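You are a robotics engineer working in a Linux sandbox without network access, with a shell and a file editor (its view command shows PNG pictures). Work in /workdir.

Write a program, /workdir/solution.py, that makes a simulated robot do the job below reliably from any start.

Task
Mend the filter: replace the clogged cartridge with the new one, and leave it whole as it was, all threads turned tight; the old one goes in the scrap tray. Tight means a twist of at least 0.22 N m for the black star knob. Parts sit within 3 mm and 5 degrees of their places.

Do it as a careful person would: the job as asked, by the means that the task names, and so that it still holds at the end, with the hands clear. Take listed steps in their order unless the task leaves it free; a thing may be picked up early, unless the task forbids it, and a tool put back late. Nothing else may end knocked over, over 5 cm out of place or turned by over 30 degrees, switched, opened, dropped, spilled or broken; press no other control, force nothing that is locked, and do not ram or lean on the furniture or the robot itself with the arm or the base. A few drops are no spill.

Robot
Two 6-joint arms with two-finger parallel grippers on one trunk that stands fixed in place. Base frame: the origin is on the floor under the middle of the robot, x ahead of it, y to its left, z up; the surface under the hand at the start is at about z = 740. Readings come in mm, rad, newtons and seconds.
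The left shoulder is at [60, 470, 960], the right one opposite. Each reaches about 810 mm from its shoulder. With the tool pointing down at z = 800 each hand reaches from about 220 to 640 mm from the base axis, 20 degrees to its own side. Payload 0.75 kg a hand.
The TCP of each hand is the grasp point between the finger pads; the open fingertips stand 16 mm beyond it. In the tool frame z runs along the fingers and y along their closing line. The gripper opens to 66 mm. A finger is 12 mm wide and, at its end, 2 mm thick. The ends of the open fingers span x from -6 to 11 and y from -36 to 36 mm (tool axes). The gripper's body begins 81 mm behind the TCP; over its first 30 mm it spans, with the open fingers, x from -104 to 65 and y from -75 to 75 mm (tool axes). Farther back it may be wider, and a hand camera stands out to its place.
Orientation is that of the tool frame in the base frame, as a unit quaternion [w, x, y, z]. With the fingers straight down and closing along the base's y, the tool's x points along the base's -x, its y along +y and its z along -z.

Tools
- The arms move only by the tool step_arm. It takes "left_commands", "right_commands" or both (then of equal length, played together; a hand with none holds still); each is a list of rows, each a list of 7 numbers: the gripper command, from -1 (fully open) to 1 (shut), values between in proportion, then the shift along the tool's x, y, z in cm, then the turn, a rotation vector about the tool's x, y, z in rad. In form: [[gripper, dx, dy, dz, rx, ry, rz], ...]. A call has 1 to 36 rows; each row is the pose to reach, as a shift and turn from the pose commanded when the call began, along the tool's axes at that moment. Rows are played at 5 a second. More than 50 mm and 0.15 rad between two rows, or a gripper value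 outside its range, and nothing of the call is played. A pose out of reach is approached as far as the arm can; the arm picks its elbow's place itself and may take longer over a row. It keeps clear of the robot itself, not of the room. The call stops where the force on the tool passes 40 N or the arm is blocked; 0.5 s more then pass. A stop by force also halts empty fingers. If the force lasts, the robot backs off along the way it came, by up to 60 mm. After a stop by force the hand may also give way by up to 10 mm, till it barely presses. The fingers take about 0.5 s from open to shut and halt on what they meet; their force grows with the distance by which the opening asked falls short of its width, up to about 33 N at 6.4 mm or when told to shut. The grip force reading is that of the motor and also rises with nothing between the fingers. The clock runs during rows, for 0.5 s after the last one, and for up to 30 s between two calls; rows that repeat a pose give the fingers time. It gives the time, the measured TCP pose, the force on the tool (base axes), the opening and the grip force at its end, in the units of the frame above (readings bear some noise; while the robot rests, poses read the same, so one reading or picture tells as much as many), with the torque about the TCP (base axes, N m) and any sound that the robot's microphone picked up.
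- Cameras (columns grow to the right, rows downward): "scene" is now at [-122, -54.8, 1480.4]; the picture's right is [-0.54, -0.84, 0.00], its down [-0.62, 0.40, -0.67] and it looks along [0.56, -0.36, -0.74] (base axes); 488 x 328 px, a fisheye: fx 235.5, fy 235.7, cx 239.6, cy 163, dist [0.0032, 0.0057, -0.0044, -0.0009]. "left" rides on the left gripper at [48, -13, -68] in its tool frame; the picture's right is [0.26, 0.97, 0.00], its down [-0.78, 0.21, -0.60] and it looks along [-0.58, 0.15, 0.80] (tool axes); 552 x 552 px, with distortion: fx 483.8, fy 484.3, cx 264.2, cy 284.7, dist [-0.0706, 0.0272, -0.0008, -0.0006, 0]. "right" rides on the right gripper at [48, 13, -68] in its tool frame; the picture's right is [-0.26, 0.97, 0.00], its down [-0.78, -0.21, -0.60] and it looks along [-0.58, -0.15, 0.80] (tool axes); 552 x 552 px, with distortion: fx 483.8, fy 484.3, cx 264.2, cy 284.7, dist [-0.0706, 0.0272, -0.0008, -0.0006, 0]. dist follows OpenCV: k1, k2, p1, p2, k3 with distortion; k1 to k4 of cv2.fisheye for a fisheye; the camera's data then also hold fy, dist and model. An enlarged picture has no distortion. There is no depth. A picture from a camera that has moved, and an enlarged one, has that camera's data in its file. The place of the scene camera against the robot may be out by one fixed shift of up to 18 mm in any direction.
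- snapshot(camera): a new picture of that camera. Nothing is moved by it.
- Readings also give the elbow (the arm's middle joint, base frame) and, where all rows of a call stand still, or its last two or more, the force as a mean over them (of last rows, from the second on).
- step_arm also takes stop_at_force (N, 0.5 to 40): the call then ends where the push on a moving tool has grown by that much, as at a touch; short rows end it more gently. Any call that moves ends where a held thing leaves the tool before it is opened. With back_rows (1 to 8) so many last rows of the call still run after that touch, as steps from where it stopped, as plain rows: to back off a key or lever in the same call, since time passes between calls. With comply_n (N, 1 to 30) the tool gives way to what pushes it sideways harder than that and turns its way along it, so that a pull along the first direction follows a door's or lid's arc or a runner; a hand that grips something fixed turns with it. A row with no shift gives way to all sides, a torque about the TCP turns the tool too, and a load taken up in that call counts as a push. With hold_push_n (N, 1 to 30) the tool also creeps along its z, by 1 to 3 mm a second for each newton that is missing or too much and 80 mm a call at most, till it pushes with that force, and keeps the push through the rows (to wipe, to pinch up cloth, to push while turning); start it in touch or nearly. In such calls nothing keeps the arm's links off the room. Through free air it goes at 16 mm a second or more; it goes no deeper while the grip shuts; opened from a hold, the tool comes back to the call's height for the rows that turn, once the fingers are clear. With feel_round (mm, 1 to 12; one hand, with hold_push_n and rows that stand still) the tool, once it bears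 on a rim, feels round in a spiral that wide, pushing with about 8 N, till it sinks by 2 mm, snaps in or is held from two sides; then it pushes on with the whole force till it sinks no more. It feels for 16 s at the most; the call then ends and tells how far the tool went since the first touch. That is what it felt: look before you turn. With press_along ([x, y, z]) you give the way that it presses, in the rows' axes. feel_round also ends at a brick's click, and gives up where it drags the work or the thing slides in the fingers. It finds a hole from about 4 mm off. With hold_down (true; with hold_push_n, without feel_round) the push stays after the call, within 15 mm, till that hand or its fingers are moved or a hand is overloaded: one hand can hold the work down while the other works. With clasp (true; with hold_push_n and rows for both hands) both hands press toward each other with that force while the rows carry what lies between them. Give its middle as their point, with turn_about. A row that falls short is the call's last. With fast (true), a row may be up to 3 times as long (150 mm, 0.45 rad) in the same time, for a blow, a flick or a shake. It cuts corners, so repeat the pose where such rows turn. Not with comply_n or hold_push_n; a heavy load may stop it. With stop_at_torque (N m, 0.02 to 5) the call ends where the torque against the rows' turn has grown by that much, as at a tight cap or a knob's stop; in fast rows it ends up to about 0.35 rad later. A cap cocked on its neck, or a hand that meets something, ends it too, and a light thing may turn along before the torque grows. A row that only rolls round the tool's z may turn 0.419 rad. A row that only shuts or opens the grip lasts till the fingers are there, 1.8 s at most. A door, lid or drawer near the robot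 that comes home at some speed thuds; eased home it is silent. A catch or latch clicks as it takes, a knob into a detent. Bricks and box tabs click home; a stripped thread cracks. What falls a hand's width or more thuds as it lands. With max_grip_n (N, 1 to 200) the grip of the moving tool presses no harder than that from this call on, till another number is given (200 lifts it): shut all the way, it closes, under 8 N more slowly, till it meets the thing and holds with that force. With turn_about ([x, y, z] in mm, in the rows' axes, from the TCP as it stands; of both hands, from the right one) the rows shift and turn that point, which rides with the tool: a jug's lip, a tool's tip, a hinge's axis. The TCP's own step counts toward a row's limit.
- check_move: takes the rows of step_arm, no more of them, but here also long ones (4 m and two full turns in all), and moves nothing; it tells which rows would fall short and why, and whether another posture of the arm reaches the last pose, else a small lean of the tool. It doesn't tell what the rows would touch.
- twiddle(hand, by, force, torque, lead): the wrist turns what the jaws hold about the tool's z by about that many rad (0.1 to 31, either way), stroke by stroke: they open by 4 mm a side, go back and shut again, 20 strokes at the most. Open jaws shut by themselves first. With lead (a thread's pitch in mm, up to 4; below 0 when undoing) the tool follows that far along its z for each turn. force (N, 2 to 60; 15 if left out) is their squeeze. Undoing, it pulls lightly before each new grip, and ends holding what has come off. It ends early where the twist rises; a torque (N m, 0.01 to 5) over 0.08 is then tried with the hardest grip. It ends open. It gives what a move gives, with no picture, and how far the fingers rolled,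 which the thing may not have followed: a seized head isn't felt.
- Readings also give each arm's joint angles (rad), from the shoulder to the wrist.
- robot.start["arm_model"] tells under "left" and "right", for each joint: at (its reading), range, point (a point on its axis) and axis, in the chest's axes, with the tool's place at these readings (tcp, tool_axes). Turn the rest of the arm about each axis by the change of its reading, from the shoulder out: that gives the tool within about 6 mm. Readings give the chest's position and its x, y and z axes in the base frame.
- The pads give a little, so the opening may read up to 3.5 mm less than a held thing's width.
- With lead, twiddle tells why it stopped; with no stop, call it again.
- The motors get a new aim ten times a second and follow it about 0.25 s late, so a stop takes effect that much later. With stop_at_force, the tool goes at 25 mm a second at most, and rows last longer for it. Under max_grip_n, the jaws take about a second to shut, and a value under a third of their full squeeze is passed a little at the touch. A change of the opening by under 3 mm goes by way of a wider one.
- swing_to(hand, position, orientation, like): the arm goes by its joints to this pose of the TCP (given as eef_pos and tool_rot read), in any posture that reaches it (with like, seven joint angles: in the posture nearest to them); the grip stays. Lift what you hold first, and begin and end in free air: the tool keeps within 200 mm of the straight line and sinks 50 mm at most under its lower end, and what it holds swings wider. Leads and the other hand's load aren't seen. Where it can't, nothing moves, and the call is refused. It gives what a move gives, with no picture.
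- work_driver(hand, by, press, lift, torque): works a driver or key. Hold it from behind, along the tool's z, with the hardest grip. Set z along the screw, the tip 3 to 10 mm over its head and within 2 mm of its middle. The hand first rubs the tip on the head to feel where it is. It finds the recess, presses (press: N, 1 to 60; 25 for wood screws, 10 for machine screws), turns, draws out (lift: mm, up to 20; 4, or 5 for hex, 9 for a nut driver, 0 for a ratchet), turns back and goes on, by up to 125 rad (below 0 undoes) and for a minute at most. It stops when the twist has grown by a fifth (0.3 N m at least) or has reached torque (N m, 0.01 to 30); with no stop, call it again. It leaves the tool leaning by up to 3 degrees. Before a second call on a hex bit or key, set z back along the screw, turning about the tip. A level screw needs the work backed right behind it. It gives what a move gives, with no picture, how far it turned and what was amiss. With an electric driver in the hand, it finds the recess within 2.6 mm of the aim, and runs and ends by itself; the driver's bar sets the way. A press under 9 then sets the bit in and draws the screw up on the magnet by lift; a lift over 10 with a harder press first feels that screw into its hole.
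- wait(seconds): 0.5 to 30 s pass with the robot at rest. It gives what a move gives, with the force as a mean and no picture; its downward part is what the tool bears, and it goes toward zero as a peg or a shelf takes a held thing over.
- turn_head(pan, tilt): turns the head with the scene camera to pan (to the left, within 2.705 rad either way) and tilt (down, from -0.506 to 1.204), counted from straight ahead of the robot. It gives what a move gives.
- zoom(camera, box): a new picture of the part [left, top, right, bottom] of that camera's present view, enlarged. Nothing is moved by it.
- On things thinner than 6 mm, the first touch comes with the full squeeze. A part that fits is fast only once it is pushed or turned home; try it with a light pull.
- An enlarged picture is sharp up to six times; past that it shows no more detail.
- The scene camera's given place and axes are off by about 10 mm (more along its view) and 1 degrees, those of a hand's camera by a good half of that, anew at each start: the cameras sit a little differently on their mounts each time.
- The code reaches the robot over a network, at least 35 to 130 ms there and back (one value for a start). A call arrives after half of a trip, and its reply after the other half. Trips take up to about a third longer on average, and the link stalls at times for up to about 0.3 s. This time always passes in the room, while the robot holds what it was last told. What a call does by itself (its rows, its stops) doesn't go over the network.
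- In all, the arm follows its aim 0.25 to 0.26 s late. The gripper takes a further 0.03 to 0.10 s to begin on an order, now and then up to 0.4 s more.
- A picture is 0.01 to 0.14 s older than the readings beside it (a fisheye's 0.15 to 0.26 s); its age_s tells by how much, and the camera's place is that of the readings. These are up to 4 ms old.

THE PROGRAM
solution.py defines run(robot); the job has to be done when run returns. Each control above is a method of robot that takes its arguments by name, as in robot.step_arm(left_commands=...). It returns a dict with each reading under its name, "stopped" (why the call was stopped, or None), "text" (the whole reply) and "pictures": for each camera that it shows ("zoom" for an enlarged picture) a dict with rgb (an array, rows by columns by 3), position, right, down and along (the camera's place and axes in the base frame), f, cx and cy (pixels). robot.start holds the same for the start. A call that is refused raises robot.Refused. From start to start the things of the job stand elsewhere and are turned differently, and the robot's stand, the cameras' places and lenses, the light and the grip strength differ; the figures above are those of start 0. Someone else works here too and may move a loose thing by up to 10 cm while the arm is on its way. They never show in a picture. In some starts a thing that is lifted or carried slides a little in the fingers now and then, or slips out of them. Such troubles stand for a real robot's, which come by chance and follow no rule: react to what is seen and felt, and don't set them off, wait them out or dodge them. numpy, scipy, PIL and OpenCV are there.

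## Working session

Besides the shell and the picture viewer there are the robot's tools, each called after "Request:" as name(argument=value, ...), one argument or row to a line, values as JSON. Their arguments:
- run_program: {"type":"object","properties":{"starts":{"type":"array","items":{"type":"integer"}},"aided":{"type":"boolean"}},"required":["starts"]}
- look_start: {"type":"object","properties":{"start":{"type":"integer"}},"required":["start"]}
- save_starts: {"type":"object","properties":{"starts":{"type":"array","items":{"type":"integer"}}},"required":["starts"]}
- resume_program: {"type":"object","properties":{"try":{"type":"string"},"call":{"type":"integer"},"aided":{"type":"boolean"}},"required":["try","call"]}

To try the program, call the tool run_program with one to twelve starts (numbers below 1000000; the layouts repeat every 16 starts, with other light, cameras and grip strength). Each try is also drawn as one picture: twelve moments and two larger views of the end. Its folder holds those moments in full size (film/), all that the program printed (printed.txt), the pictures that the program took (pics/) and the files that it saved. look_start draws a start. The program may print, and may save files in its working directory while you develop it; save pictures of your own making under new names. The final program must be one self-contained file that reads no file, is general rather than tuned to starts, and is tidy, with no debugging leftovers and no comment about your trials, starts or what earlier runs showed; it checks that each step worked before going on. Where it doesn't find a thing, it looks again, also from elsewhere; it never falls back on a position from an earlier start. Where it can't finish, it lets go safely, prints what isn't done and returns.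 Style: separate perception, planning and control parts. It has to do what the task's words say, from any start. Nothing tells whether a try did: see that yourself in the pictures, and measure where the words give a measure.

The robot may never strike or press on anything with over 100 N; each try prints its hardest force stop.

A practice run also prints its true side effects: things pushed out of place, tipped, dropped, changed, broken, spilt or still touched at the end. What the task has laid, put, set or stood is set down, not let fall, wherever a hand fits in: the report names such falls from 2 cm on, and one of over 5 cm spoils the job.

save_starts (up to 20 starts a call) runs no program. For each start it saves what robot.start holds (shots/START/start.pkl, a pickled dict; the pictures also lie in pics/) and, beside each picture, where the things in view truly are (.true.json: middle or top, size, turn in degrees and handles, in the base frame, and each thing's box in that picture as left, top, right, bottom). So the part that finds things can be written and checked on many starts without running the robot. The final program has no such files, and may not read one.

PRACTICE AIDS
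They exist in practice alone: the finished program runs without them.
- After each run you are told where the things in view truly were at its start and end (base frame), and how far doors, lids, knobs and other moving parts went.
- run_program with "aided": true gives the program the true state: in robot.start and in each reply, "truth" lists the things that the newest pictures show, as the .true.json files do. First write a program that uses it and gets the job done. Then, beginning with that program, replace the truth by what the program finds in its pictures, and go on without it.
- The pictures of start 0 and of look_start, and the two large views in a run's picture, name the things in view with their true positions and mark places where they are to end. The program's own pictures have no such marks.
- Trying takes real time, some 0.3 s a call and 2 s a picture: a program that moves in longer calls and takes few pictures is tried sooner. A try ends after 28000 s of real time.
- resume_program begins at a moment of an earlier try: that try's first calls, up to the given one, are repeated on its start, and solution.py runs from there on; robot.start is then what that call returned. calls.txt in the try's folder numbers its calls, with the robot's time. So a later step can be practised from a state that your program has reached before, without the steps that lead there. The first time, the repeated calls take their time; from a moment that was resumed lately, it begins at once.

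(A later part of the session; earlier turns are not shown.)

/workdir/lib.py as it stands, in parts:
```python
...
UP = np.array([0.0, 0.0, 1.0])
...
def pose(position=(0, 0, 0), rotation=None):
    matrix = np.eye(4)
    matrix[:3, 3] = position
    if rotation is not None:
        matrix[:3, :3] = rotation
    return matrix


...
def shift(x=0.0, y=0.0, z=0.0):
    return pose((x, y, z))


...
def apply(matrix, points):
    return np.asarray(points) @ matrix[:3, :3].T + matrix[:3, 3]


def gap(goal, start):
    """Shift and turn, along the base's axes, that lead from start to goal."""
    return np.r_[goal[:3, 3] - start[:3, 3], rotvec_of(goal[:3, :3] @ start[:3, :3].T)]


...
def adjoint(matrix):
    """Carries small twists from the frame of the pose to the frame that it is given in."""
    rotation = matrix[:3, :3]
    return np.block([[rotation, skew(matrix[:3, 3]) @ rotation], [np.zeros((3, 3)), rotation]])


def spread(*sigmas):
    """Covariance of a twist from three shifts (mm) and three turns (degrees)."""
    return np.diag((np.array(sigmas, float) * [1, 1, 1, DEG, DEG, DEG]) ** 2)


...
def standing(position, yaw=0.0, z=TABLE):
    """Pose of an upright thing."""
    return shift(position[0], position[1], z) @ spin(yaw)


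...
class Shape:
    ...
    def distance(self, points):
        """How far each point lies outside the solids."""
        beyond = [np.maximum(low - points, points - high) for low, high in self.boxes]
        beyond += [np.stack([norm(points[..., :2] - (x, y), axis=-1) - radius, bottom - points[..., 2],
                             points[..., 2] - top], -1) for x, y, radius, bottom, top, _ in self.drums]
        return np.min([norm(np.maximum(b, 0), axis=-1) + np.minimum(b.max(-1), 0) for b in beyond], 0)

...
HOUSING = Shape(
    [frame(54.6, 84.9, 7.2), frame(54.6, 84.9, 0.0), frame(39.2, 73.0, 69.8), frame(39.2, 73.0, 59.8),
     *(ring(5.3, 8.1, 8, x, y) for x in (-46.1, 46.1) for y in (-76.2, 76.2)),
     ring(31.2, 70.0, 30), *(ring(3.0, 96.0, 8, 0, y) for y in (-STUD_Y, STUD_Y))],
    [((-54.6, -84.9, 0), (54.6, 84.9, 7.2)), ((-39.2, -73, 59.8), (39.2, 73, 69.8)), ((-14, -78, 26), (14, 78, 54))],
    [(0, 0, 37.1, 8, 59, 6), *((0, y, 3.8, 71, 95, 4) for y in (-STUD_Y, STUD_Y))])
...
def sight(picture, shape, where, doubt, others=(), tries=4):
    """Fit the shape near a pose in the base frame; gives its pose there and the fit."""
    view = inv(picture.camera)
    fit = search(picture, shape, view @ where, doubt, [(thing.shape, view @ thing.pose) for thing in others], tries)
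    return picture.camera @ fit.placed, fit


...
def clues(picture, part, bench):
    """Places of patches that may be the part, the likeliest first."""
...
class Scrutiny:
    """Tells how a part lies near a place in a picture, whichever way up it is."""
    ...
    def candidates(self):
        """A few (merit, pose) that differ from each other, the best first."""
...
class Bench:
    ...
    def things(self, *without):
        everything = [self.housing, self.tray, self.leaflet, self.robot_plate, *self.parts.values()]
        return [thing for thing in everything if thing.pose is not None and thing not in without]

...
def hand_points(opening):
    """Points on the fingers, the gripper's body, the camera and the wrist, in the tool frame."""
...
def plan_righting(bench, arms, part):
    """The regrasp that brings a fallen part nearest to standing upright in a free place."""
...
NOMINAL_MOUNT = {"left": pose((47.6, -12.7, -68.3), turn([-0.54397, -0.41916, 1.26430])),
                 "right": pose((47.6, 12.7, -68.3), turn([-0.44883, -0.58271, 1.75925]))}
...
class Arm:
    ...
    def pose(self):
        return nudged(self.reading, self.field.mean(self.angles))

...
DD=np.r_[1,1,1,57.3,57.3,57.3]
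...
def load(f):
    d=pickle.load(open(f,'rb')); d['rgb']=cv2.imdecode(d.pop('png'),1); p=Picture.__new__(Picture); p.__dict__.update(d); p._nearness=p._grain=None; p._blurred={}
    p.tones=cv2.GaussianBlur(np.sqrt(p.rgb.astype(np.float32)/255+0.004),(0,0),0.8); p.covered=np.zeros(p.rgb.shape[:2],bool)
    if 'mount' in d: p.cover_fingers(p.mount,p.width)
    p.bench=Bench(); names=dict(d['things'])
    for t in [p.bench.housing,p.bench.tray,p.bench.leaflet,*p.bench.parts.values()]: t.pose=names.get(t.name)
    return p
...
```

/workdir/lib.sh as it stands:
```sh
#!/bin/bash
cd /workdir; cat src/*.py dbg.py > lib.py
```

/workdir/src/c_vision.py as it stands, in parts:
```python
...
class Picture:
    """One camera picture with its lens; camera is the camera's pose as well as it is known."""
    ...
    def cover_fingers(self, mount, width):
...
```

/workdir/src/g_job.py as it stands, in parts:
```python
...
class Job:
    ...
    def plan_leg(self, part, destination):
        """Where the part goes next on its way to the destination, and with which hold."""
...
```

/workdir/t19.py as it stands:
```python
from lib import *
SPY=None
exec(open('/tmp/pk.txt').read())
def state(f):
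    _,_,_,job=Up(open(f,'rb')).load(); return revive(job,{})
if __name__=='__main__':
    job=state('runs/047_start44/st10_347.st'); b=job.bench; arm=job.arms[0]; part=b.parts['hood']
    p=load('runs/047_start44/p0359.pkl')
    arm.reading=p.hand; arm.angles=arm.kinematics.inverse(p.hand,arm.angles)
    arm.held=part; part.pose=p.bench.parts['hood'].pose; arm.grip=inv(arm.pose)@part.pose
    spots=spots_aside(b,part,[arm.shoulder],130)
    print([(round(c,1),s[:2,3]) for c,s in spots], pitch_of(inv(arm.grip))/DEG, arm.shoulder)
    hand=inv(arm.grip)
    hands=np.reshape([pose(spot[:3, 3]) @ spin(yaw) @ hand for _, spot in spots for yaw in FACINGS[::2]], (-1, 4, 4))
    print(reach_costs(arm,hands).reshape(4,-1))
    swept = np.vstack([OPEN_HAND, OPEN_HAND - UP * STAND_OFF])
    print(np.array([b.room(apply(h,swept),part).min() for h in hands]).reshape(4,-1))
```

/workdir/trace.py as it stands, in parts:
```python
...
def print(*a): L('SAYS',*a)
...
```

Request:
run_program(
  starts=[200,201,202,203,204,205,206,207,208,209,210,211],
)

```text
start 200: the program ran to its end; ended at 1223 s after 459 calls; force stops 0; side effects: none; picture: runs/049_start200/film.png
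truly, at the start (base frame, mm): cartridge middle [473.0, -265.0, 782.0], turned -90.0 degrees; filter hood middle [415.0, 70.0, 853.0], turned -90.0 degrees; black star knob middle [415.0, 128.0, 830.0], turned -90.0 degrees; black star knob middle [415.0, 12.0, 830.0], turned -90.0 degrees; scrap top [495.0, 320.0, 744.0], turned -90.0 degrees; scrap tray middle [495.0, 320.0, 755.0], turned -90.0 degrees
truly, at the end (base frame, mm): cartridge middle [415.0, 70.0, 798.0], turned -102.0 degrees; pressure plate middle [415.0, 70.0, 847.0], turned -97.0 degrees; filter spring middle [414.0, 70.0, 856.0], turned -90.0 degrees; filter hood middle [415.0, 71.0, 853.0], turned -90.0 degrees; black star knob middle [415.0, 128.0, 830.0], turned -108.0 degrees; black star knob middle [415.0, 12.0, 830.0], turned 91.0 degrees; clogged cartridge middle [494.0, 319.0, 786.0], turned -60.0 degrees; scrap top [495.0, 320.0, 744.0], turned -90.0 degrees; scrap tray middle [495.0, 320.0, 755.0], turned -90.0 degrees
Trying again: the hood slipped out of the fingers.
The right knob is tight: its twist reads 0.46 N m.
The left knob is tight: its twist reads 0.49 N m.
The filter is mended, and the clogged cartridge is in the scrap tray.

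start 201: the program ran to its end; ended at 1141 s after 427 calls; force stops 0; side effects: none; picture: runs/049_start201/film.png
truly, at the start (base frame, mm): cartridge middle [418.0, -181.0, 782.0], turned -9.0 degrees; filter hood middle [365.0, -30.0, 853.0], turned -90.0 degrees; black star knob middle [365.0, 28.0, 830.0], turned -90.0 degrees; black star knob middle [365.0, -88.0, 830.0], turned -90.0 degrees; scrap top [445.0, 220.0, 744.0], turned -90.0 degrees; scrap tray middle [445.0, 220.0, 755.0], turned -90.0 degrees
truly, at the end (base frame, mm): filter hood middle [365.0, -30.0, 853.0], turned -90.0 degrees; black star knob middle [365.0, 28.0, 830.0], turned 26.0 degrees; black star knob middle [365.0, -88.0, 830.0], turned 50.0 degrees; clogged cartridge middle [444.0, 220.0, 786.0], turned -60.0 degrees; scrap top [445.0, 220.0, 744.0], turned -90.0 degrees
The right knob is tight: its twist reads 0.51 N m.
The left knob is tight: its twist reads 0.46 N m.
The filter is mended, and the clogged cartridge is in the scrap tray.

start 202: the program ran to its end; ended at 1100 s after 427 calls; force stops 0; side effects: none; picture: runs/049_start202/film.png
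truly, at the start (base frame, mm): cartridge middle [513.0, -220.0, 782.0], turned -23.0 degrees; filter hood middle [365.0, -30.0, 853.0], turned -90.0 degrees; black star knob middle [365.0, 28.0, 830.0], turned -90.0 degrees; black star knob middle [365.0, -88.0, 830.0], turned -90.0 degrees; scrap top [445.0, 220.0, 744.0], turned -90.0 degrees; scrap tray middle [445.0, 220.0, 755.0], turned -90.0 degrees; leaflet middle [648.0, 107.0, 873.0], turned -88.0 degrees
truly, at the end (base frame, mm): filter hood middle [365.0, -30.0, 853.0], turned -90.0 degrees; black star knob middle [365.0, 28.0, 830.0], turned 89.0 degrees; black star knob middle [365.0, -88.0, 830.0], turned 118.0 degrees; clogged cartridge middle [446.0, 219.0, 786.0], turned -60.0 degrees; scrap top [445.0, 220.0, 744.0], turned -90.0 degrees; scrap tray middle [445.0, 220.0, 755.0], turned -90.0 degrees
The right knob is tight: its twist reads 0.49 N m.
The left knob is tight: its twist reads 0.45 N m.
The filter is mended, and the clogged cartridge is in the scrap tray.

start 203: the program ran to its end; ended at 1115 s after 420 calls; force stops 0; side effects: none; picture: runs/049_start203/film.png
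truly, at the start (base frame, mm): cartridge middle [230.0, -213.0, 782.0], turned -139.0 degrees; filter hood middle [315.0, 20.0, 853.0], turned -90.0 degrees; black star knob middle [315.0, 78.0, 830.0], turned -90.0 degrees; black star knob middle [315.0, -38.0, 830.0], turned -90.0 degrees; scrap top [395.0, 270.0, 744.0], turned -90.0 degrees; scrap tray middle [395.0, 270.0, 755.0], turned -90.0 degrees; leaflet middle [617.0, 136.0, 873.0], turned -88.0 degrees
truly, at the end (base frame, mm): filter spring middle [314.0, 20.0, 856.0], turned -90.0 degrees; filter hood middle [315.0, 21.0, 853.0], turned -90.0 degrees; black star knob middle [315.0, 78.0, 830.0], turned 139.0 degrees; black star knob middle [315.0, -38.0, 830.0], turned 45.0 degrees; clogged cartridge middle [396.0, 269.0, 786.0], turned -60.0 degrees; scrap top [397.0, 269.0, 744.0], turned -90.0 degrees; scrap tray middle [397.0, 269.0, 755.0], turned -90.0 degrees
The right knob is tight: its twist reads 0.49 N m.
The left knob is tight: its twist reads 0.50 N m.
The filter is mended, and the clogged cartridge is in the scrap tray.

start 204: the program ran to its end; ended at 1056 s after 380 calls; force stops 0; side effects: none; picture: runs/049_start204/film.png
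truly, at the start (base frame, mm): cartridge middle [472.0, -285.0, 782.0], turned 54.0 degrees; filter hood middle [365.0, 20.0, 853.0], turned -90.0 degrees; black star knob middle [365.0, 78.0, 830.0], turned -90.0 degrees; black star knob middle [365.0, -38.0, 830.0], turned -90.0 degrees; scrap top [445.0, 270.0, 744.0], turned -90.0 degrees; scrap tray middle [445.0, 270.0, 755.0], turned -90.0 degrees; leaflet middle [692.0, -47.0, 873.0], turned -78.0 degrees
truly, at the end (base frame, mm): filter spring middle [365.0, 20.0, 856.0], turned -91.0 degrees; filter hood middle [365.0, 20.0, 853.0], turned -90.0 degrees; black star knob middle [365.0, 78.0, 830.0], turned -100.0 degrees; black star knob middle [365.0, -38.0, 830.0], turned 84.0 degrees; clogged cartridge middle [444.0, 270.0, 786.0], turned -68.0 degrees; scrap top [445.0, 270.0, 744.0], turned -90.0 degrees; scrap tray middle [445.0, 270.0, 755.0], turned -90.0 degrees
The right knob is tight: its twist reads 0.45 N m.
The left knob is tight: its twist reads 0.50 N m.
The filter is mended, and the clogged cartridge is in the scrap tray.

start 205: the program ran to its end; ended at 1432 s after 503 calls; force stops 0; side effects: none; picture: runs/049_start205/film.png
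truly, at the start (base frame, mm): cartridge middle [377.0, -77.0, 782.0], turned 141.0 degrees; filter hood middle [465.0, 70.0, 853.0], turned -90.0 degrees; black star knob middle [465.0, 128.0, 830.0], turned -90.0 degrees; black star knob middle [465.0, 12.0, 830.0], turned -90.0 degrees; scrap top [545.0, 320.0, 744.0], turned -90.0 degrees; scrap tray middle [545.0, 320.0, 755.0], turned -90.0 degrees
truly, at the end (base frame, mm): pressure plate middle [465.0, 71.0, 847.0], turned -91.0 degrees; filter spring middle [465.0, 71.0, 856.0], turned -90.0 degrees; filter hood middle [466.0, 70.0, 853.0], turned -90.0 degrees; black star knob middle [465.0, 128.0, 830.0], turned 72.0 degrees; black star knob middle [465.0, 12.0, 830.0], turned 15.0 degrees; clogged cartridge middle [542.0, 321.0, 786.0], turned -60.0 degrees; scrap top [545.0, 320.0, 744.0], turned -90.0 degrees; scrap tray middle [545.0, 320.0, 755.0], turned -90.0 degrees
The right knob is tight: its twist reads 0.55 N m.
The left knob is tight: its twist reads 0.55 N m.
The filter is mended, and the clogged cartridge is in the scrap tray.

start 206: the program ran to its end; ended at 1111 s after 415 calls; force stops 0; side effects: none; picture: runs/049_start206/film.png
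truly, at the start (base frame, mm): cartridge middle [361.0, -263.0, 782.0], turned -127.0 degrees; filter hood middle [315.0, 20.0, 853.0], turned -90.0 degrees; black star knob middle [315.0, 78.0, 830.0], turned -90.0 degrees; black star knob middle [315.0, -38.0, 830.0], turned -90.0 degrees; scrap top [395.0, 270.0, 744.0], turned -90.0 degrees; scrap tray middle [395.0, 270.0, 755.0], turned -90.0 degrees; leaflet middle [595.0, -99.0, 873.0], turned -69.0 degrees
truly, at the end (base frame, mm): filter hood middle [315.0, 20.0, 853.0], turned -90.0 degrees; black star knob middle [315.0, 78.0, 830.0], turned -40.0 degrees; black star knob middle [315.0, -38.0, 830.0], turned -8.0 degrees; clogged cartridge middle [397.0, 269.0, 786.0], turned -60.0 degrees; scrap top [395.0, 270.0, 744.0], turned -90.0 degrees; scrap tray middle [395.0, 270.0, 755.0], turned -90.0 degrees
The right knob is tight: its twist reads 0.49 N m.
The left knob is tight: its twist reads 0.50 N m.
The filter is mended, and the clogged cartridge is in the scrap tray.

start 207: the program ran to its end; ended at 1149 s after 447 calls; force stops 0; side effects: none; picture: runs/049_start207/film.png
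truly, at the start (base frame, mm): cartridge middle [460.0, 11.0, 782.0], turned 63.0 degrees; filter hood middle [315.0, 20.0, 853.0], turned -90.0 degrees; black star knob middle [315.0, 78.0, 830.0], turned -90.0 degrees; black star knob middle [315.0, -38.0, 830.0], turned -90.0 degrees; scrap top [395.0, 270.0, 744.0], turned -90.0 degrees; scrap tray middle [395.0, 270.0, 755.0], turned -90.0 degrees; leaflet middle [659.0, -33.0, 873.0], turned -89.0 degrees
truly, at the end (base frame, mm): cartridge middle [315.0, 19.0, 798.0], turned 55.0 degrees; pressure plate middle [315.0, 19.0, 847.0], turned -91.0 degrees; filter spring middle [315.0, 18.0, 856.0], turned -95.0 degrees; filter hood middle [315.0, 20.0, 853.0], turned -90.0 degrees; black star knob middle [315.0, 78.0, 830.0], turned -73.0 degrees; black star knob middle [315.0, -38.0, 830.0], turned 151.0 degrees; clogged cartridge middle [395.0, 268.0, 786.0], turned -60.0 degrees; scrap top [395.0, 270.0, 744.0], turned -90.0 degrees; scrap tray middle [395.0, 270.0, 755.0], turned -90.0 degrees
Trying again: the spring is not where it was.
The right knob is tight: its twist reads 0.45 N m.
The left knob is tight: its twist reads 0.49 N m.
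The filter is mended, and the clogged cartridge is in the scrap tray.

start 208: the program ran to its end; ended at 1298 s after 464 calls; force stops 0; side effects: none; picture: runs/049_start208/film.png
truly, at the start (base frame, mm): cartridge middle [337.0, -256.0, 782.0], turned -34.0 degrees; filter hood middle [365.0, -80.0, 853.0], turned -90.0 degrees; black star knob middle [365.0, -22.0, 830.0], turned -90.0 degrees; black star knob middle [365.0, -138.0, 830.0], turned -90.0 degrees; scrap top [445.0, 170.0, 744.0], turned -90.0 degrees; scrap tray middle [445.0, 170.0, 755.0], turned -90.0 degrees; leaflet middle [660.0, -113.0, 873.0], turned -97.0 degrees
truly, at the end (base frame, mm): pressure plate middle [366.0, -80.0, 847.0], turned -91.0 degrees; filter hood middle [365.0, -80.0, 853.0], turned -90.0 degrees; black star knob middle [365.0, -22.0, 830.0], turned 140.0 degrees; black star knob middle [365.0, -138.0, 830.0], turned 160.0 degrees; clogged cartridge middle [445.0, 167.0, 786.0], turned -90.0 degrees; scrap top [445.0, 170.0, 744.0], turned -90.0 degrees
The right knob is tight: its twist reads 0.56 N m.
The left knob is tight: its twist reads 0.48 N m.
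The filter is mended, and the clogged cartridge is in the scrap tray.

start 209: the program ran to its end; ended at 1049 s after 405 calls; force stops 0; side effects: none; picture: runs/049_start209/film.png
truly, at the start (base frame, mm): cartridge middle [279.0, -174.0, 782.0], turned -112.0 degrees; filter hood middle [315.0, 70.0, 853.0], turned -90.0 degrees; black star knob middle [315.0, 128.0, 830.0], turned -90.0 degrees; black star knob middle [315.0, 12.0, 830.0], turned -90.0 degrees; scrap top [395.0, 320.0, 744.0], turned -90.0 degrees; leaflet middle [587.0, 171.0, 873.0], turned -87.0 degrees; scrap tray middle [395.0, 320.0, 755.0], turned -90.0 degrees
truly, at the end (base frame, mm): pressure plate middle [315.0, 71.0, 847.0], turned -89.0 degrees; filter spring middle [315.0, 71.0, 856.0], turned -98.0 degrees; filter hood middle [316.0, 70.0, 853.0], turned -90.0 degrees; black star knob middle [315.0, 128.0, 830.0], turned -31.0 degrees; black star knob middle [315.0, 12.0, 830.0], turned 85.0 degrees; clogged cartridge middle [396.0, 319.0, 786.0], turned -64.0 degrees; scrap top [395.0, 320.0, 744.0], turned -90.0 degrees; scrap tray middle [395.0, 320.0, 755.0], turned -90.0 degrees
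The right knob is tight: its twist reads 0.50 N m.
The left knob is tight: its twist reads 0.62 N m.
The filter is mended, and the clogged cartridge is in the scrap tray.

start 210: the program ran to its end; ended at 1278 s after 506 calls; force stops 1, the hardest at 42 N; side effects: none; picture: runs/049_start210/film.png
truly, at the start (base frame, mm): cartridge middle [370.0, -197.0, 782.0], turned -43.0 degrees; filter hood middle [315.0, 20.0, 853.0], turned -90.0 degrees; black star knob middle [315.0, 78.0, 830.0], turned -90.0 degrees; black star knob middle [315.0, -38.0, 830.0], turned -90.0 degrees; scrap top [395.0, 270.0, 744.0], turned -90.0 degrees; scrap tray middle [395.0, 270.0, 755.0], turned -90.0 degrees; leaflet middle [650.0, 28.0, 873.0], turned -96.0 degrees
truly, at the end (base frame, mm): cartridge middle [314.0, 20.0, 798.0], turned -19.0 degrees; pressure plate middle [314.0, 20.0, 847.0], turned -95.0 degrees; filter spring middle [314.0, 20.0, 856.0], turned 11.0 degrees; filter hood middle [315.0, 20.0, 853.0], turned -90.0 degrees; black star knob middle [315.0, 78.0, 830.0], turned 147.0 degrees; black star knob middle [315.0, -38.0, 830.0], turned -163.0 degrees; clogged cartridge middle [395.0, 269.0, 786.0], turned -60.0 degrees; scrap top [395.0, 270.0, 744.0], turned -90.0 degrees; scrap tray middle [395.0, 270.0, 755.0], turned -90.0 degrees
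Trying again: the spring is not where it was.
Trying again: the left hand was stopped in row 8 (left hand): the force on the tool passed its limit at 42 N (the readings are from after the stop); the commanded pose is now the measured one.
The right knob is tight: its twist reads 0.52 N m.
The left knob is tight: its twist reads 0.48 N m.
The filter is mended, and the clogged cartridge is in the scrap tray.

start 211: the program ran to its end; ended at 1510 s after 522 calls; force stops 0; side effects: none; picture: runs/049_start211/film.png
truly, at the start (base frame, mm): cartridge middle [406.0, -196.0, 782.0], turned -116.0 degrees; filter hood middle [415.0, 70.0, 853.0], turned -90.0 degrees; black star knob middle [415.0, 128.0, 830.0], turned -90.0 degrees; black star knob middle [415.0, 12.0, 830.0], turned -90.0 degrees; scrap top [495.0, 320.0, 744.0], turned -90.0 degrees; scrap tray middle [495.0, 320.0, 755.0], turned -90.0 degrees
truly, at the end (base frame, mm): filter spring middle [414.0, 70.0, 856.0], turned -90.0 degrees; filter hood middle [415.0, 70.0, 853.0], turned -90.0 degrees; black star knob middle [415.0, 128.0, 830.0], turned 51.0 degrees; black star knob middle [415.0, 12.0, 830.0], turned -92.0 degrees; clogged cartridge middle [493.0, 321.0, 786.0], turned -60.0 degrees; scrap top [495.0, 320.0, 744.0], turned -90.0 degrees; scrap tray middle [495.0, 320.0, 755.0], turned -90.0 degrees
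The right knob is tight: its twist reads 0.46 N m.
The left knob is tight: its twist reads 0.52 N m.
The filter is mended, and the clogged cartridge is in the scrap tray.
```

```bash
cd /workdir; grep -n -i "passed its limit\|stopped" runs/049_start210/calls.txt | cut -c1-260 | head; head -c 900 runs/049_start210/calls.txt; ls runs/049_start210 runs/049_start210/film; ls runs/049_start210/pics | grep -c png; grep -n -i "passed its limit" runs/044_start109/calls.txt | cut -c1-260
```

```text
1 2.0 s swing_to
2 4.2 s swing_to
3 5.4 s turn_head
4 5.5 s snapshot
5 5.5 s zoom
6 5.7 s zoom
7 8.3 s step_arm
8 9.4 s step_arm
9 9.5 s snapshot
10 10.7 s step_arm
11 10.7 s snapshot
12 14.6 s step_arm
13 14.7 s snapshot
14 19.0 s step_arm
15 19.0 s snapshot
16 23.8 s step_arm
17 26.8 s step_arm
18 27.9 s step_arm
19 28.0 s snapshot
20 29.1 s step_arm
21 29.2 s snapshot
22 33.0 s step_arm
23 33.1 s snapshot
24 36.6 s step_arm
25 36.7 s snapshot
26 41.5 s step_arm
27 41.5 s zoom
28 41.6 s zoom
29 45.6 s step_arm
30 45.7 s snapshot
31 53.6 s step_arm
32 53.7 s snapshot
33 62.8 s step_arm
34 67.4 s step_arm
35 67.5 s snapshot
36 69.4 s step_arm
37 71.6 s step_arm
38 71.6 s snapshot
39 74.0 s step_arm
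40 85.1 s step_arm
41 95.9 s step_arm
42 107.0 s step_arm
43 107.1 s snapshot
44 108.9 s step_arm
45 120.0 s step_arm
46 130.9 s step_arm
47 142.5 s step_arm
48 142.5 s snapshot
49 144.2 s steruns/049_start210:
calls.txt
film
film.png
pics
printed.txt
solution.py

runs/049_start210/film:
00_0s.png
01_33s.png
02_69s.png
03_142s.png
04_214s.png
05_314s.png
06_405s.png
07_557s.png
08_767s.png
09_1000s.png
10_1109s.png
11_1278s.png
119
```

View /workdir/runs/049_start210/film.png

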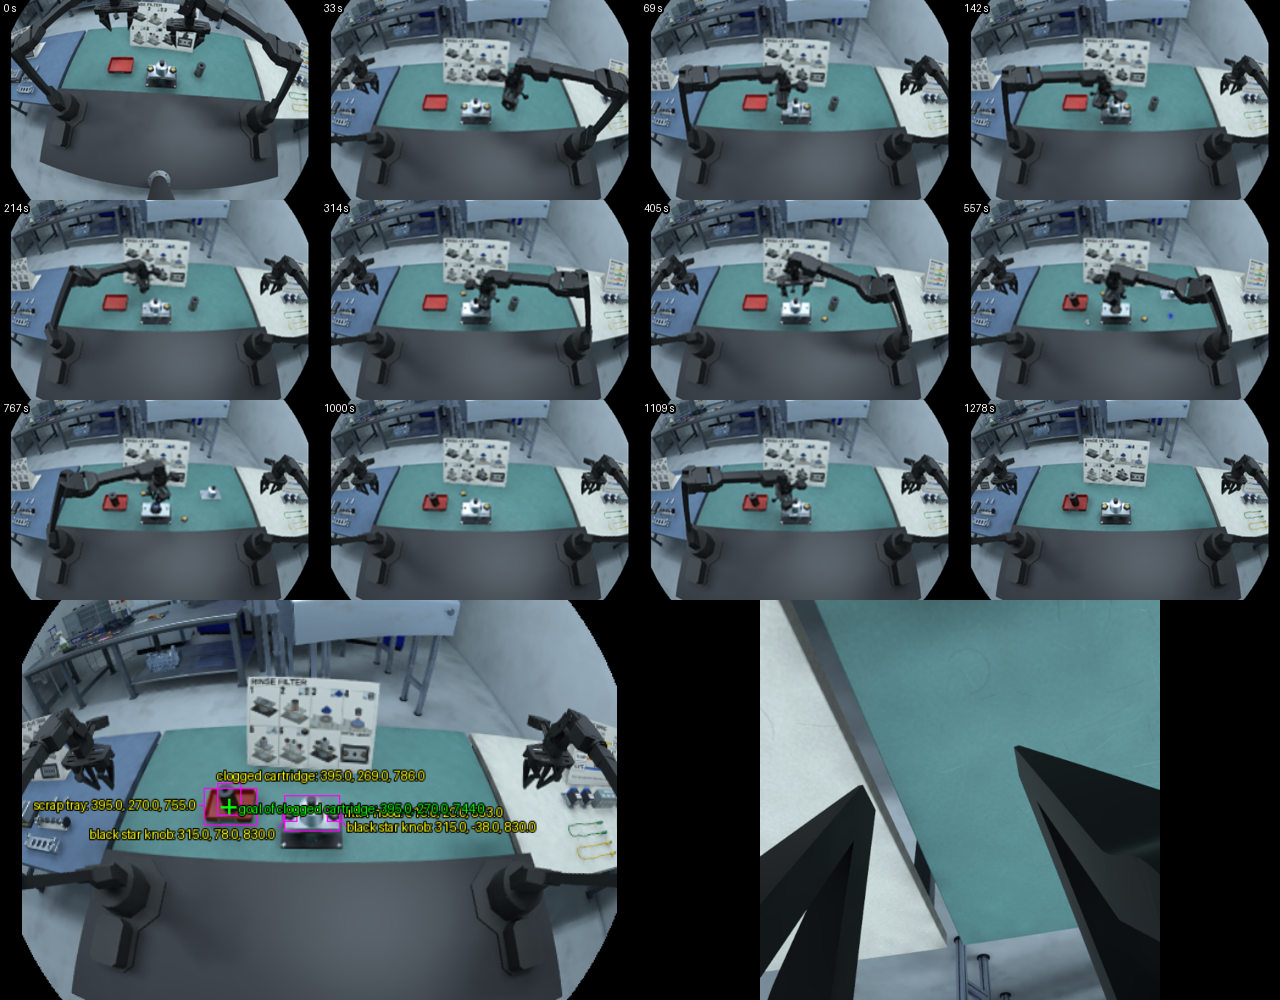

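```bash
cd /workdir; python - <<'E'
import json,glob,numpy as np
np.set_printoptions(precision=0,suppress=True)
fs=sorted(glob.glob('runs/049_start210/pics/*.json'))
print(json.load(open(fs[10])))
for f in fs[55:]:
    d=json.load(open(f)); print(f.split('/')[-1][:-5],np.array(d['position']),end=' | ')
E
echo; grep -n "swing_to\|zoom" runs/049_start210/calls.txt | cut -d: -f2 | tr '\n' ';'; echo; grep -n "swing_to" runs/044_start109/calls.txt | cut -d: -f2 | tr '\n' ';'; cat runs/044_start109/printed.txt
```

```text
{'position': [260.8, -366.8, 1003.4], 'right': [0.2463, 0.9672, -0.0626], 'down': [0.9019, -0.2051, 0.3802], 'along': [0.3549, -0.1501, -0.9228], 'f': 483.8, 'cx': 264.2, 'cy': 284.7, 'fy': 484.3, 'dist': [-0.0706, 0.0272, -0.0008, -0.0006, 0], 'model': 'radial', 'age_s': 0.046}
230_right [281. -14. 954.] | 239_right [281. -13. 945.] | 241_right [ 273. -337.  884.] | 244_right [ 273. -336.  842.] | 250_right [278. -17. 969.] | 252_right [281. -15. 954.] | 261_right [279. -18. 974.] | 264_left [242. 222. 877.] | 267_zoom [-113.    0. 1471.] | 269_left [ 256.  128. 1022.] | 272_right [ 444. -124.  955.] | 274_right [ 559. -177.  989.] | 276_right [209.  40. 919.] | 278_right [200. -15. 930.] | 282_left [185. 169. 944.] | 284_left [280.  51. 978.] | 285_left [280.  51. 978.] | 287_left [264. 117. 889.] | 289_left [251. 105. 862.] | 291_left [251. 105. 861.] | 298_left [274. 120. 875.] | 301_left [276. 118. 832.] | 306_left [241. 226. 863.] | 313_left [243. 217. 881.] | 315_left [279.  54. 978.] | 316_left [279.  54. 978.] | 318_left [244. 222. 877.] | 321_left [242. 225. 832.] | 327_left [280.  54. 975.] | 329_left [282.  50. 975.] | 340_left [284.  48. 980.] | 343_right [ 415. -331.  930.] | 346_right [ 417. -333.  886.] | 353_right [ 263.   22. 1031.] | 356_right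 [260.  25. 997.] | 367_right [260.  27. 999.] | 369_right [ 258. -182.  878.] | 372_right [ 257. -181.  832.] | 380_right [294. -84. 951.] | 382_right [295. -83. 945.] | 393_right [293. -81. 960.] | 395_right [302. -87. 960.] | 398_right [301. -88. 915.] | 406_right [320. -87. 914.] | 411_right [320. -87. 913.] | 417_right [320. -87. 910.] | 421_right [296. -84. 909.] | 432_left [434. 138. 874.] | 435_left [434. 140. 827.] | 440_left [438. 137. 836.] | 445_left [436. 139. 832.] | 449_left [292. 122. 952.] | 454_left [296. 120. 946.] | 461_left [294. 115. 938.] | 469_left [291. 122. 933.] | 475_left [293. 123. 934.] | 485_left [289. 126. 953.] | 487_left [299. 124. 963.] | 490_left [300. 122. 918.] | 494_left [300. 125. 917.] | 507_left [284. 115. 920.] | 516_left [284. 116. 917.] | 524_left [283. 117. 913.] | 533_left [295. 122. 912.] | 
1 2.0 s swing_to;2 4.2 s swing_to;5 5.5 s zoom;6 5.7 s zoom;27 41.5 s zoom;28 41.6 s zoom;176 523.3 s zoom;228 618.9 s zoom;253 692.1 s swing_to;375 984.7 s swing_to;482 1247.8 s swing_to;
1 1.7 s swing_to;2 4.0 s swing_to;352 946.2 s swing_to;365 1027.4 s swing_to;380 1114.6 s swing_to;401 1224.7 s swing_to;458 1410.0 s swing_to;The right knob is tight: its twist reads 0.45 N m.
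The left knob is tight: its twist reads 0.46 N m.
The filter is mended, and the clogged cartridge is in the scrap tray.
```

```bash
cd /workdir; sed -n 222,285p runs/049_start210/calls.txt | tr '\n' ';'; python - <<'E'
import cv2,numpy as np
ims=[]
for n in '264_left 267_zoom 269_left 276_right 282_left 284_left 287_left 289_left 291_left 298_left 301_left 306_left'.split():
    im=cv2.imread('runs/049_start210/pics/%s.png'%n); im=cv2.resize((255*(im/255.)**.7).astype(np.uint8),(460,460)); cv2.putText(im,n,(5,20),0,.7,(0,0,255),2); ims.append(im)
cv2.imwrite('tmp/a.jpg',np.vstack([np.hstack(ims[i:i+4]) for i in (0,4,8)]))
E
```

```text
222 604.6 s step_arm;223 604.6 s snapshot;224 609.8 s step_arm;225 614.2 s step_arm;226 614.3 s snapshot;227 618.8 s step_arm;228 618.9 s zoom;229 623.3 s step_arm;230 623.3 s snapshot;231 628.3 s step_arm;232 632.5 s step_arm;233 632.5 s snapshot;234 640.5 s step_arm;235 640.5 s snapshot;236 646.0 s step_arm;237 646.0 s snapshot;238 649.1 s step_arm;239 649.2 s snapshot;240 654.6 s step_arm;241 658.8 s step_arm;242 658.9 s snapshot;243 663.2 s step_arm;244 663.3 s snapshot;245 663.5 s snapshot;246 684.1 s step_arm;247 684.1 s snapshot;248 686.7 s step_arm;249 686.7 s snapshot;250 688.5 s step_arm;251 688.6 s snapshot;252 691.4 s step_arm;253 692.1 s swing_to;254 694.7 s step_arm;255 703.1 s step_arm;256 704.6 s step_arm;257 704.7 s snapshot;258 706.8 s step_arm;259 708.9 s step_arm;260 709.0 s snapshot;261 710.7 s step_arm;262 711.9 s step_arm;263 713.6 s step_arm;264 718.8 s step_arm;265 718.9 s snapshot;266 721.1 s step_arm;267 723.2 s step_arm;268 724.4 s step_arm;269 726.5 s step_arm;270 728.1 s step_arm;271 728.1 s snapshot;272 732.2 s step_arm;273 732.3 s snapshot;274 732.5 s snapshot;275 736.2 s step_arm;276 736.2 s snapshot;277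 738.4 s step_arm;278 740.5 s step_arm;279 740.6 s snapshot;280 742.3 s step_arm;281 743.8 s step_arm;282 745.0 s step_arm;283 746.8 s step_arm;284 750.1 s step_arm;285 750.2 s snapshot;
```

View /workdir/tmp/a.jpg

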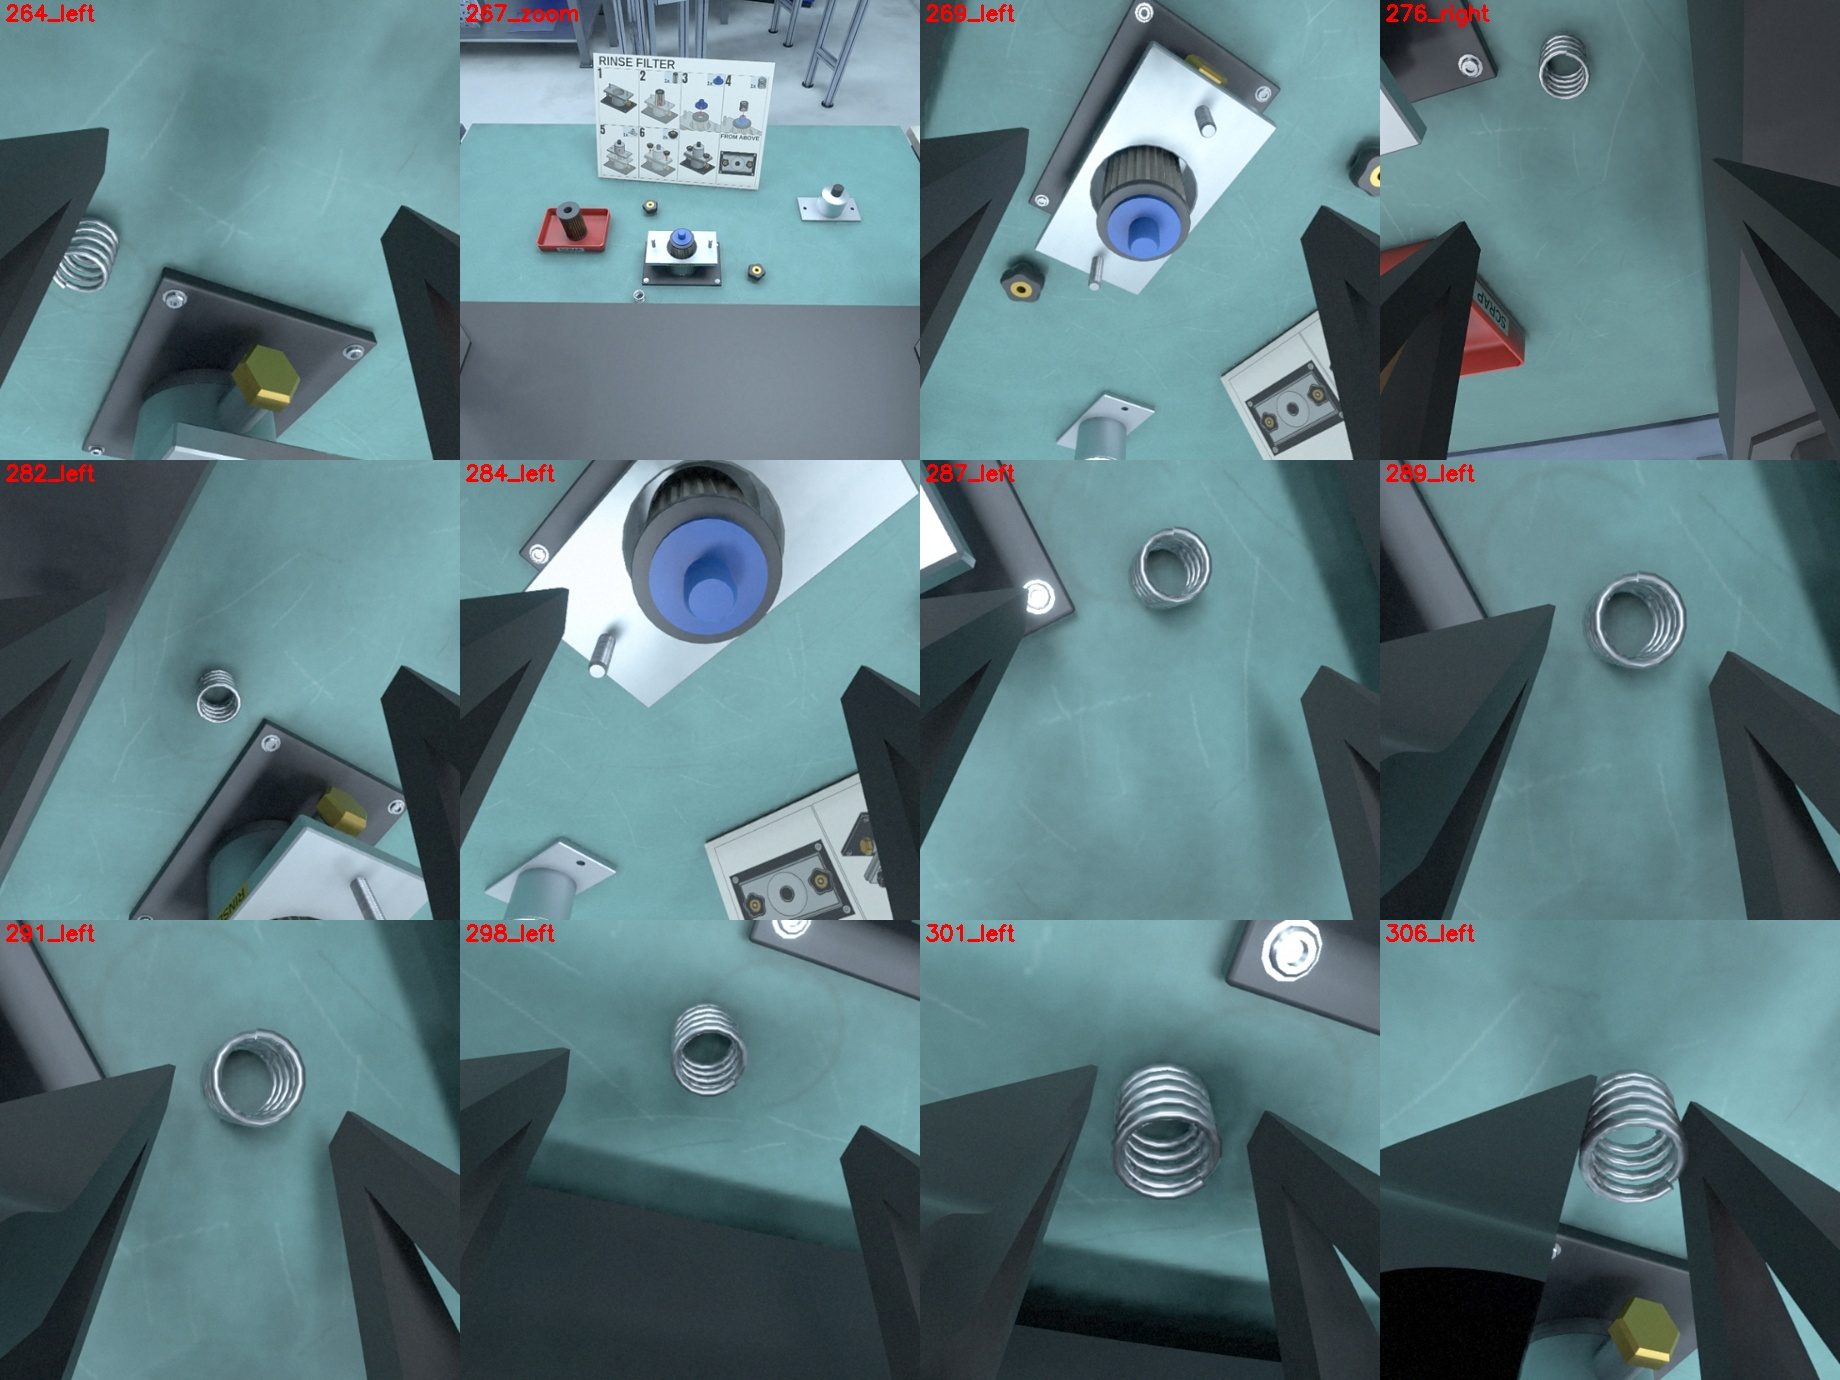

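```bash
cd /workdir; export OMP_NUM_THREADS=1 OPENBLAS_NUM_THREADS=1; ./lib.sh; sed -n 1,50p src/c_vision.py | head -60; cat > t27.py <<'E'
from t19 import *
import json
def pic(n):
    d=json.load(open('runs/049_start210/pics/%s.json'%n)); d['rgb']=cv2.imread('runs/049_start210/pics/%s.png'%n)[:,:,::-1].copy(); return Picture(d)
job=state('runs/048_start34/'+[f for f in __import__('os').listdir('runs/048_start34') if f.startswith('st09')][0]); b=job.bench; arm=job.arms[0]
H=b.housing.pose; print(H[:3,3]); sp=b.parts['spring']
for n in ('282_left','287_left','298_left'):
    p=pic(n); p.cover_fingers(NOMINAL_MOUNT['left'],66)
    tm=adjoint(inv(H)@pose(p.camera[:3,3]-UP*70))
    w,fit=sight(p,HOUSING,H,tm@spread(12,12,12,3,3,3)@tm.T,tries=30)
    corr=H@inv(w); print(n,fit.share,fit.count,gap(corr@p.camera,p.camera)*DD)
    if n=='282_left':
        p.camera=corr@p.camera; cl=clues(p,sp,b); print(cl); c=Scrutiny(p,sp,cl[0],b).candidates(); sp.pose=c[0][1]; print(c[0][0],sp.pose)
    if n=='287_left': C=corr
sp.pose=standing(sp.pose[:2,3],0)
for n in ('287_left','289_left','291_left'):
    p=pic(n); hand=C@p.camera@inv(NOMINAL_MOUNT['left']); print(n,hand[:3,3],'z',hand[:3,2],'y',hand[:3,1])
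for d in (0,10,16,22):
    pts=hand_points(40); P=apply(hand@shift(z=d),pts)
    for t in b.things(sp):
        r=t.shape.distance(apply(inv(t.pose),P))
        if r.min()<20: print(d,t.name,round(r.min(),1),pts[r.argmin()],P[r.argmin()])
print(job.plan_leg(sp,'aside'))
r=plan_righting(b,job.arms,sp); print(r.cost,r.arm.name,r.pick,r.opening,r.short)
E
np=1 python t27.py 2>&1 | tail -50
```

```text
# =====================================================================================
# Perception: pictures, and fitting models to them
# =====================================================================================


class Picture:
    """One camera picture with its lens; camera is the camera's pose as well as it is known."""

    def __init__(self, data):
        self.rgb = data["rgb"]
        self.size = np.array(self.rgb.shape[1::-1])
        self.focal = np.array([data["f"], data.get("fy", data["f"])], float)
        self.centre = np.array([data["cx"], data["cy"]], float)
        self.lens = np.array(data.get("dist", np.zeros(5)), float)
        self.fisheye = data.get("model") == "fisheye"
        self.camera = pose(data["position"], turn(rotvec_of(np.c_[data["right"], data["down"], data["along"]])))
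        self.tones = cv2.GaussianBlur(np.sqrt(self.rgb.astype(np.float32) / 255 + 0.004), (0, 0), 0.8)
        self.covered = np.zeros(self.rgb.shape[:2], bool)
        self._nearness, self._grain, self._blurred = None, None, {}

    def shrunk(self, factor):
        small = copy(self)
        small.tones = cv2.resize(cv2.GaussianBlur(self.tones, (0, 0), 0.7 / factor - 0.6), None, fx=factor, fy=factor)
        small.size = np.array(small.tones.shape[1::-1])
        small.focal, small.centre = self.focal * factor, (self.centre + 0.5) * factor - 0.5
        small.covered = cv2.resize(self.covered.astype(np.uint8), tuple(small.size)) > 0
        small._nearness, small._grain, small._blurred = None, None, {}
        return small

    def project(self, points):
        """Pixels of points that are given in the camera's frame."""
        k = self.lens
        if self.fisheye:
            angle = np.arctan2(norm(points[..., :2], axis=-1), points[..., 2])[..., None]
            flat = unit(points[..., :2]) * angle * np.polyval([*k[::-1], 1], angle ** 2)
        else:
            flat = np.clip(points[..., :2] / np.maximum(points[..., 2:], 1e-3), -20, 20)
            r2 = np.minimum((flat ** 2).sum(-1, keepdims=True), 1.5)
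            skewed = np.array([k[3], k[2]])
            flat = flat * (1 + k[0] * r2 + k[1] * r2 ** 2 + 2 * (flat @ skewed)[..., None]) + r2 * skewed
        return flat * self.focal + self.centre

    def pixels_of(self, points):
        return self.project(apply(inv(self.camera), points))

    def rays(self, pixels):
        """Directions, in the base frame, in which the pixels look."""
        matrix = np.array([[self.focal[0], 0, self.centre[0]], [0, self.focal[1], self.centre[1]], [0, 0, 1]])
        undistort = cv2.fisheye.undistortPoints if self.fisheye else cv2.undistortPoints
[314.3  21.8 740. ]
282_left 0.9527027027027027 148 [-2.8 -0.2 -6.9  1.7 -1.1  0.6]
[array([229.3, 108.8, 748.6]), array([264.4, 100.5, 754.8]), array([305.6,  87.4, 818.9])]
0.8159264557007329 [[  1.    0.    0.  229.9]
 [  0.    1.    0.  106.9]
 [ -0.    0.    1.  739.4]
 [  0.    0.    0.    1. ]]
287_left 0.8222222222222222 45 [-3.9  9.3 -8.6 -3.2 -1.9 -0.4]
298_left 0.8666666666666667 30 [-13.3  10.3   0.3   0.6  -5.9   0.5]
287_left [255.7 135.1 796.6] z [-0.3 -0.4 -0.8] y [-0.8  0.6 -0. ]
289_left [244.1 121.5 770. ] z [-0.3 -0.4 -0.8] y [-0.8  0.6 -0. ]
291_left [243.7 121.8 768.8] z [-0.3 -0.4 -0.8] y [-0.8  0.6 -0. ]
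0 housing 2.1 [ 19.4 -45.1 -36. ] [278.7  96.1 811.5]
0 scrap tray 13.7 [-104.  -15.  -81.] [338.4 213.7 783.7]
0 robot 11.4 [ 23.   54.9 -58. ] [206.4 166.9 827.9]
10 housing -0.4 [ 19.4 -45.1 -36. ] [275.6  91.8 803. ]
10 scrap tray 6.1 [-104.  -15.  -81.] [335.3 209.4 775.2]
10 robot 3.1 [ 57.5  45.  -50. ] [189.2 130.7 831.1]
16 housing 2.4 [ 19.4 -45.1 -36. ] [273.8  89.2 797.9]
16 scrap tray 5.1 [-104.  -15.  -81.] [333.4 206.8 770.1]
16 robot -2.0 [ 57.5  45.  -50. ] [187.4 128.2 826. ]
22 housing -1.4 [ -6.7 -27.8   3. ] [261.2  97.8 745.2]
22 scrap tray 6.9 [-104.  -15.  -81.] [331.6 204.2 765. ]
22 robot -7.1 [ 57.5  45.  -50. ] [185.5 125.6 820.9]
Traceback (most recent call last):
  File "/workdir/t27.py", line 23, in <module>
    print(job.plan_leg(sp,'aside'))
          ~~~~~~~~~~~~^^^^^^^^^^^^
  File "/workdir/lib.py", line 2096, in plan_leg
    hold = plan_carry(bench, self.arms, part, targets[leg])
  File "/workdir/lib.py", line 1134, in plan_carry
    offers = targets(arm)
  File "/workdir/lib.py", line 2090, in <lambda>
    targets = {"aside": lambda arm: spots_aside(bench, part, [arm.shoulder]),
                                    ~~~~~~~~~~~^^^^^^^^^^^^^^^^^^^^^^^^^^^^^
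  File "/workdir/lib.py", line 1162, in spots_aside
    bare = bench.is_bare(grid[:, None] + np.vstack([outline / 2, outline + 25 * unit(outline)]), True).mean(1)
           ~~~~~~~~~~~~~^^^^^^^^^^^^^^^^^^^^^^^^^^^^^^^^^^^^^^^^^^^^^^^^^^^^^^^^^^^^^^^^^^^^^^^^^^^^^^
  File "/workdir/lib.py", line 1026, in is_bare
    return self.overview.shows(pixels) & (self.bare[row, column] | but_for_parts & self.loose[row, column])
                                                                                   ~~~~~~~~~~^^^^^^^^^^^^^
IndexError: too many indices for array: array is 1-dimensional, but 2 were indexed
```

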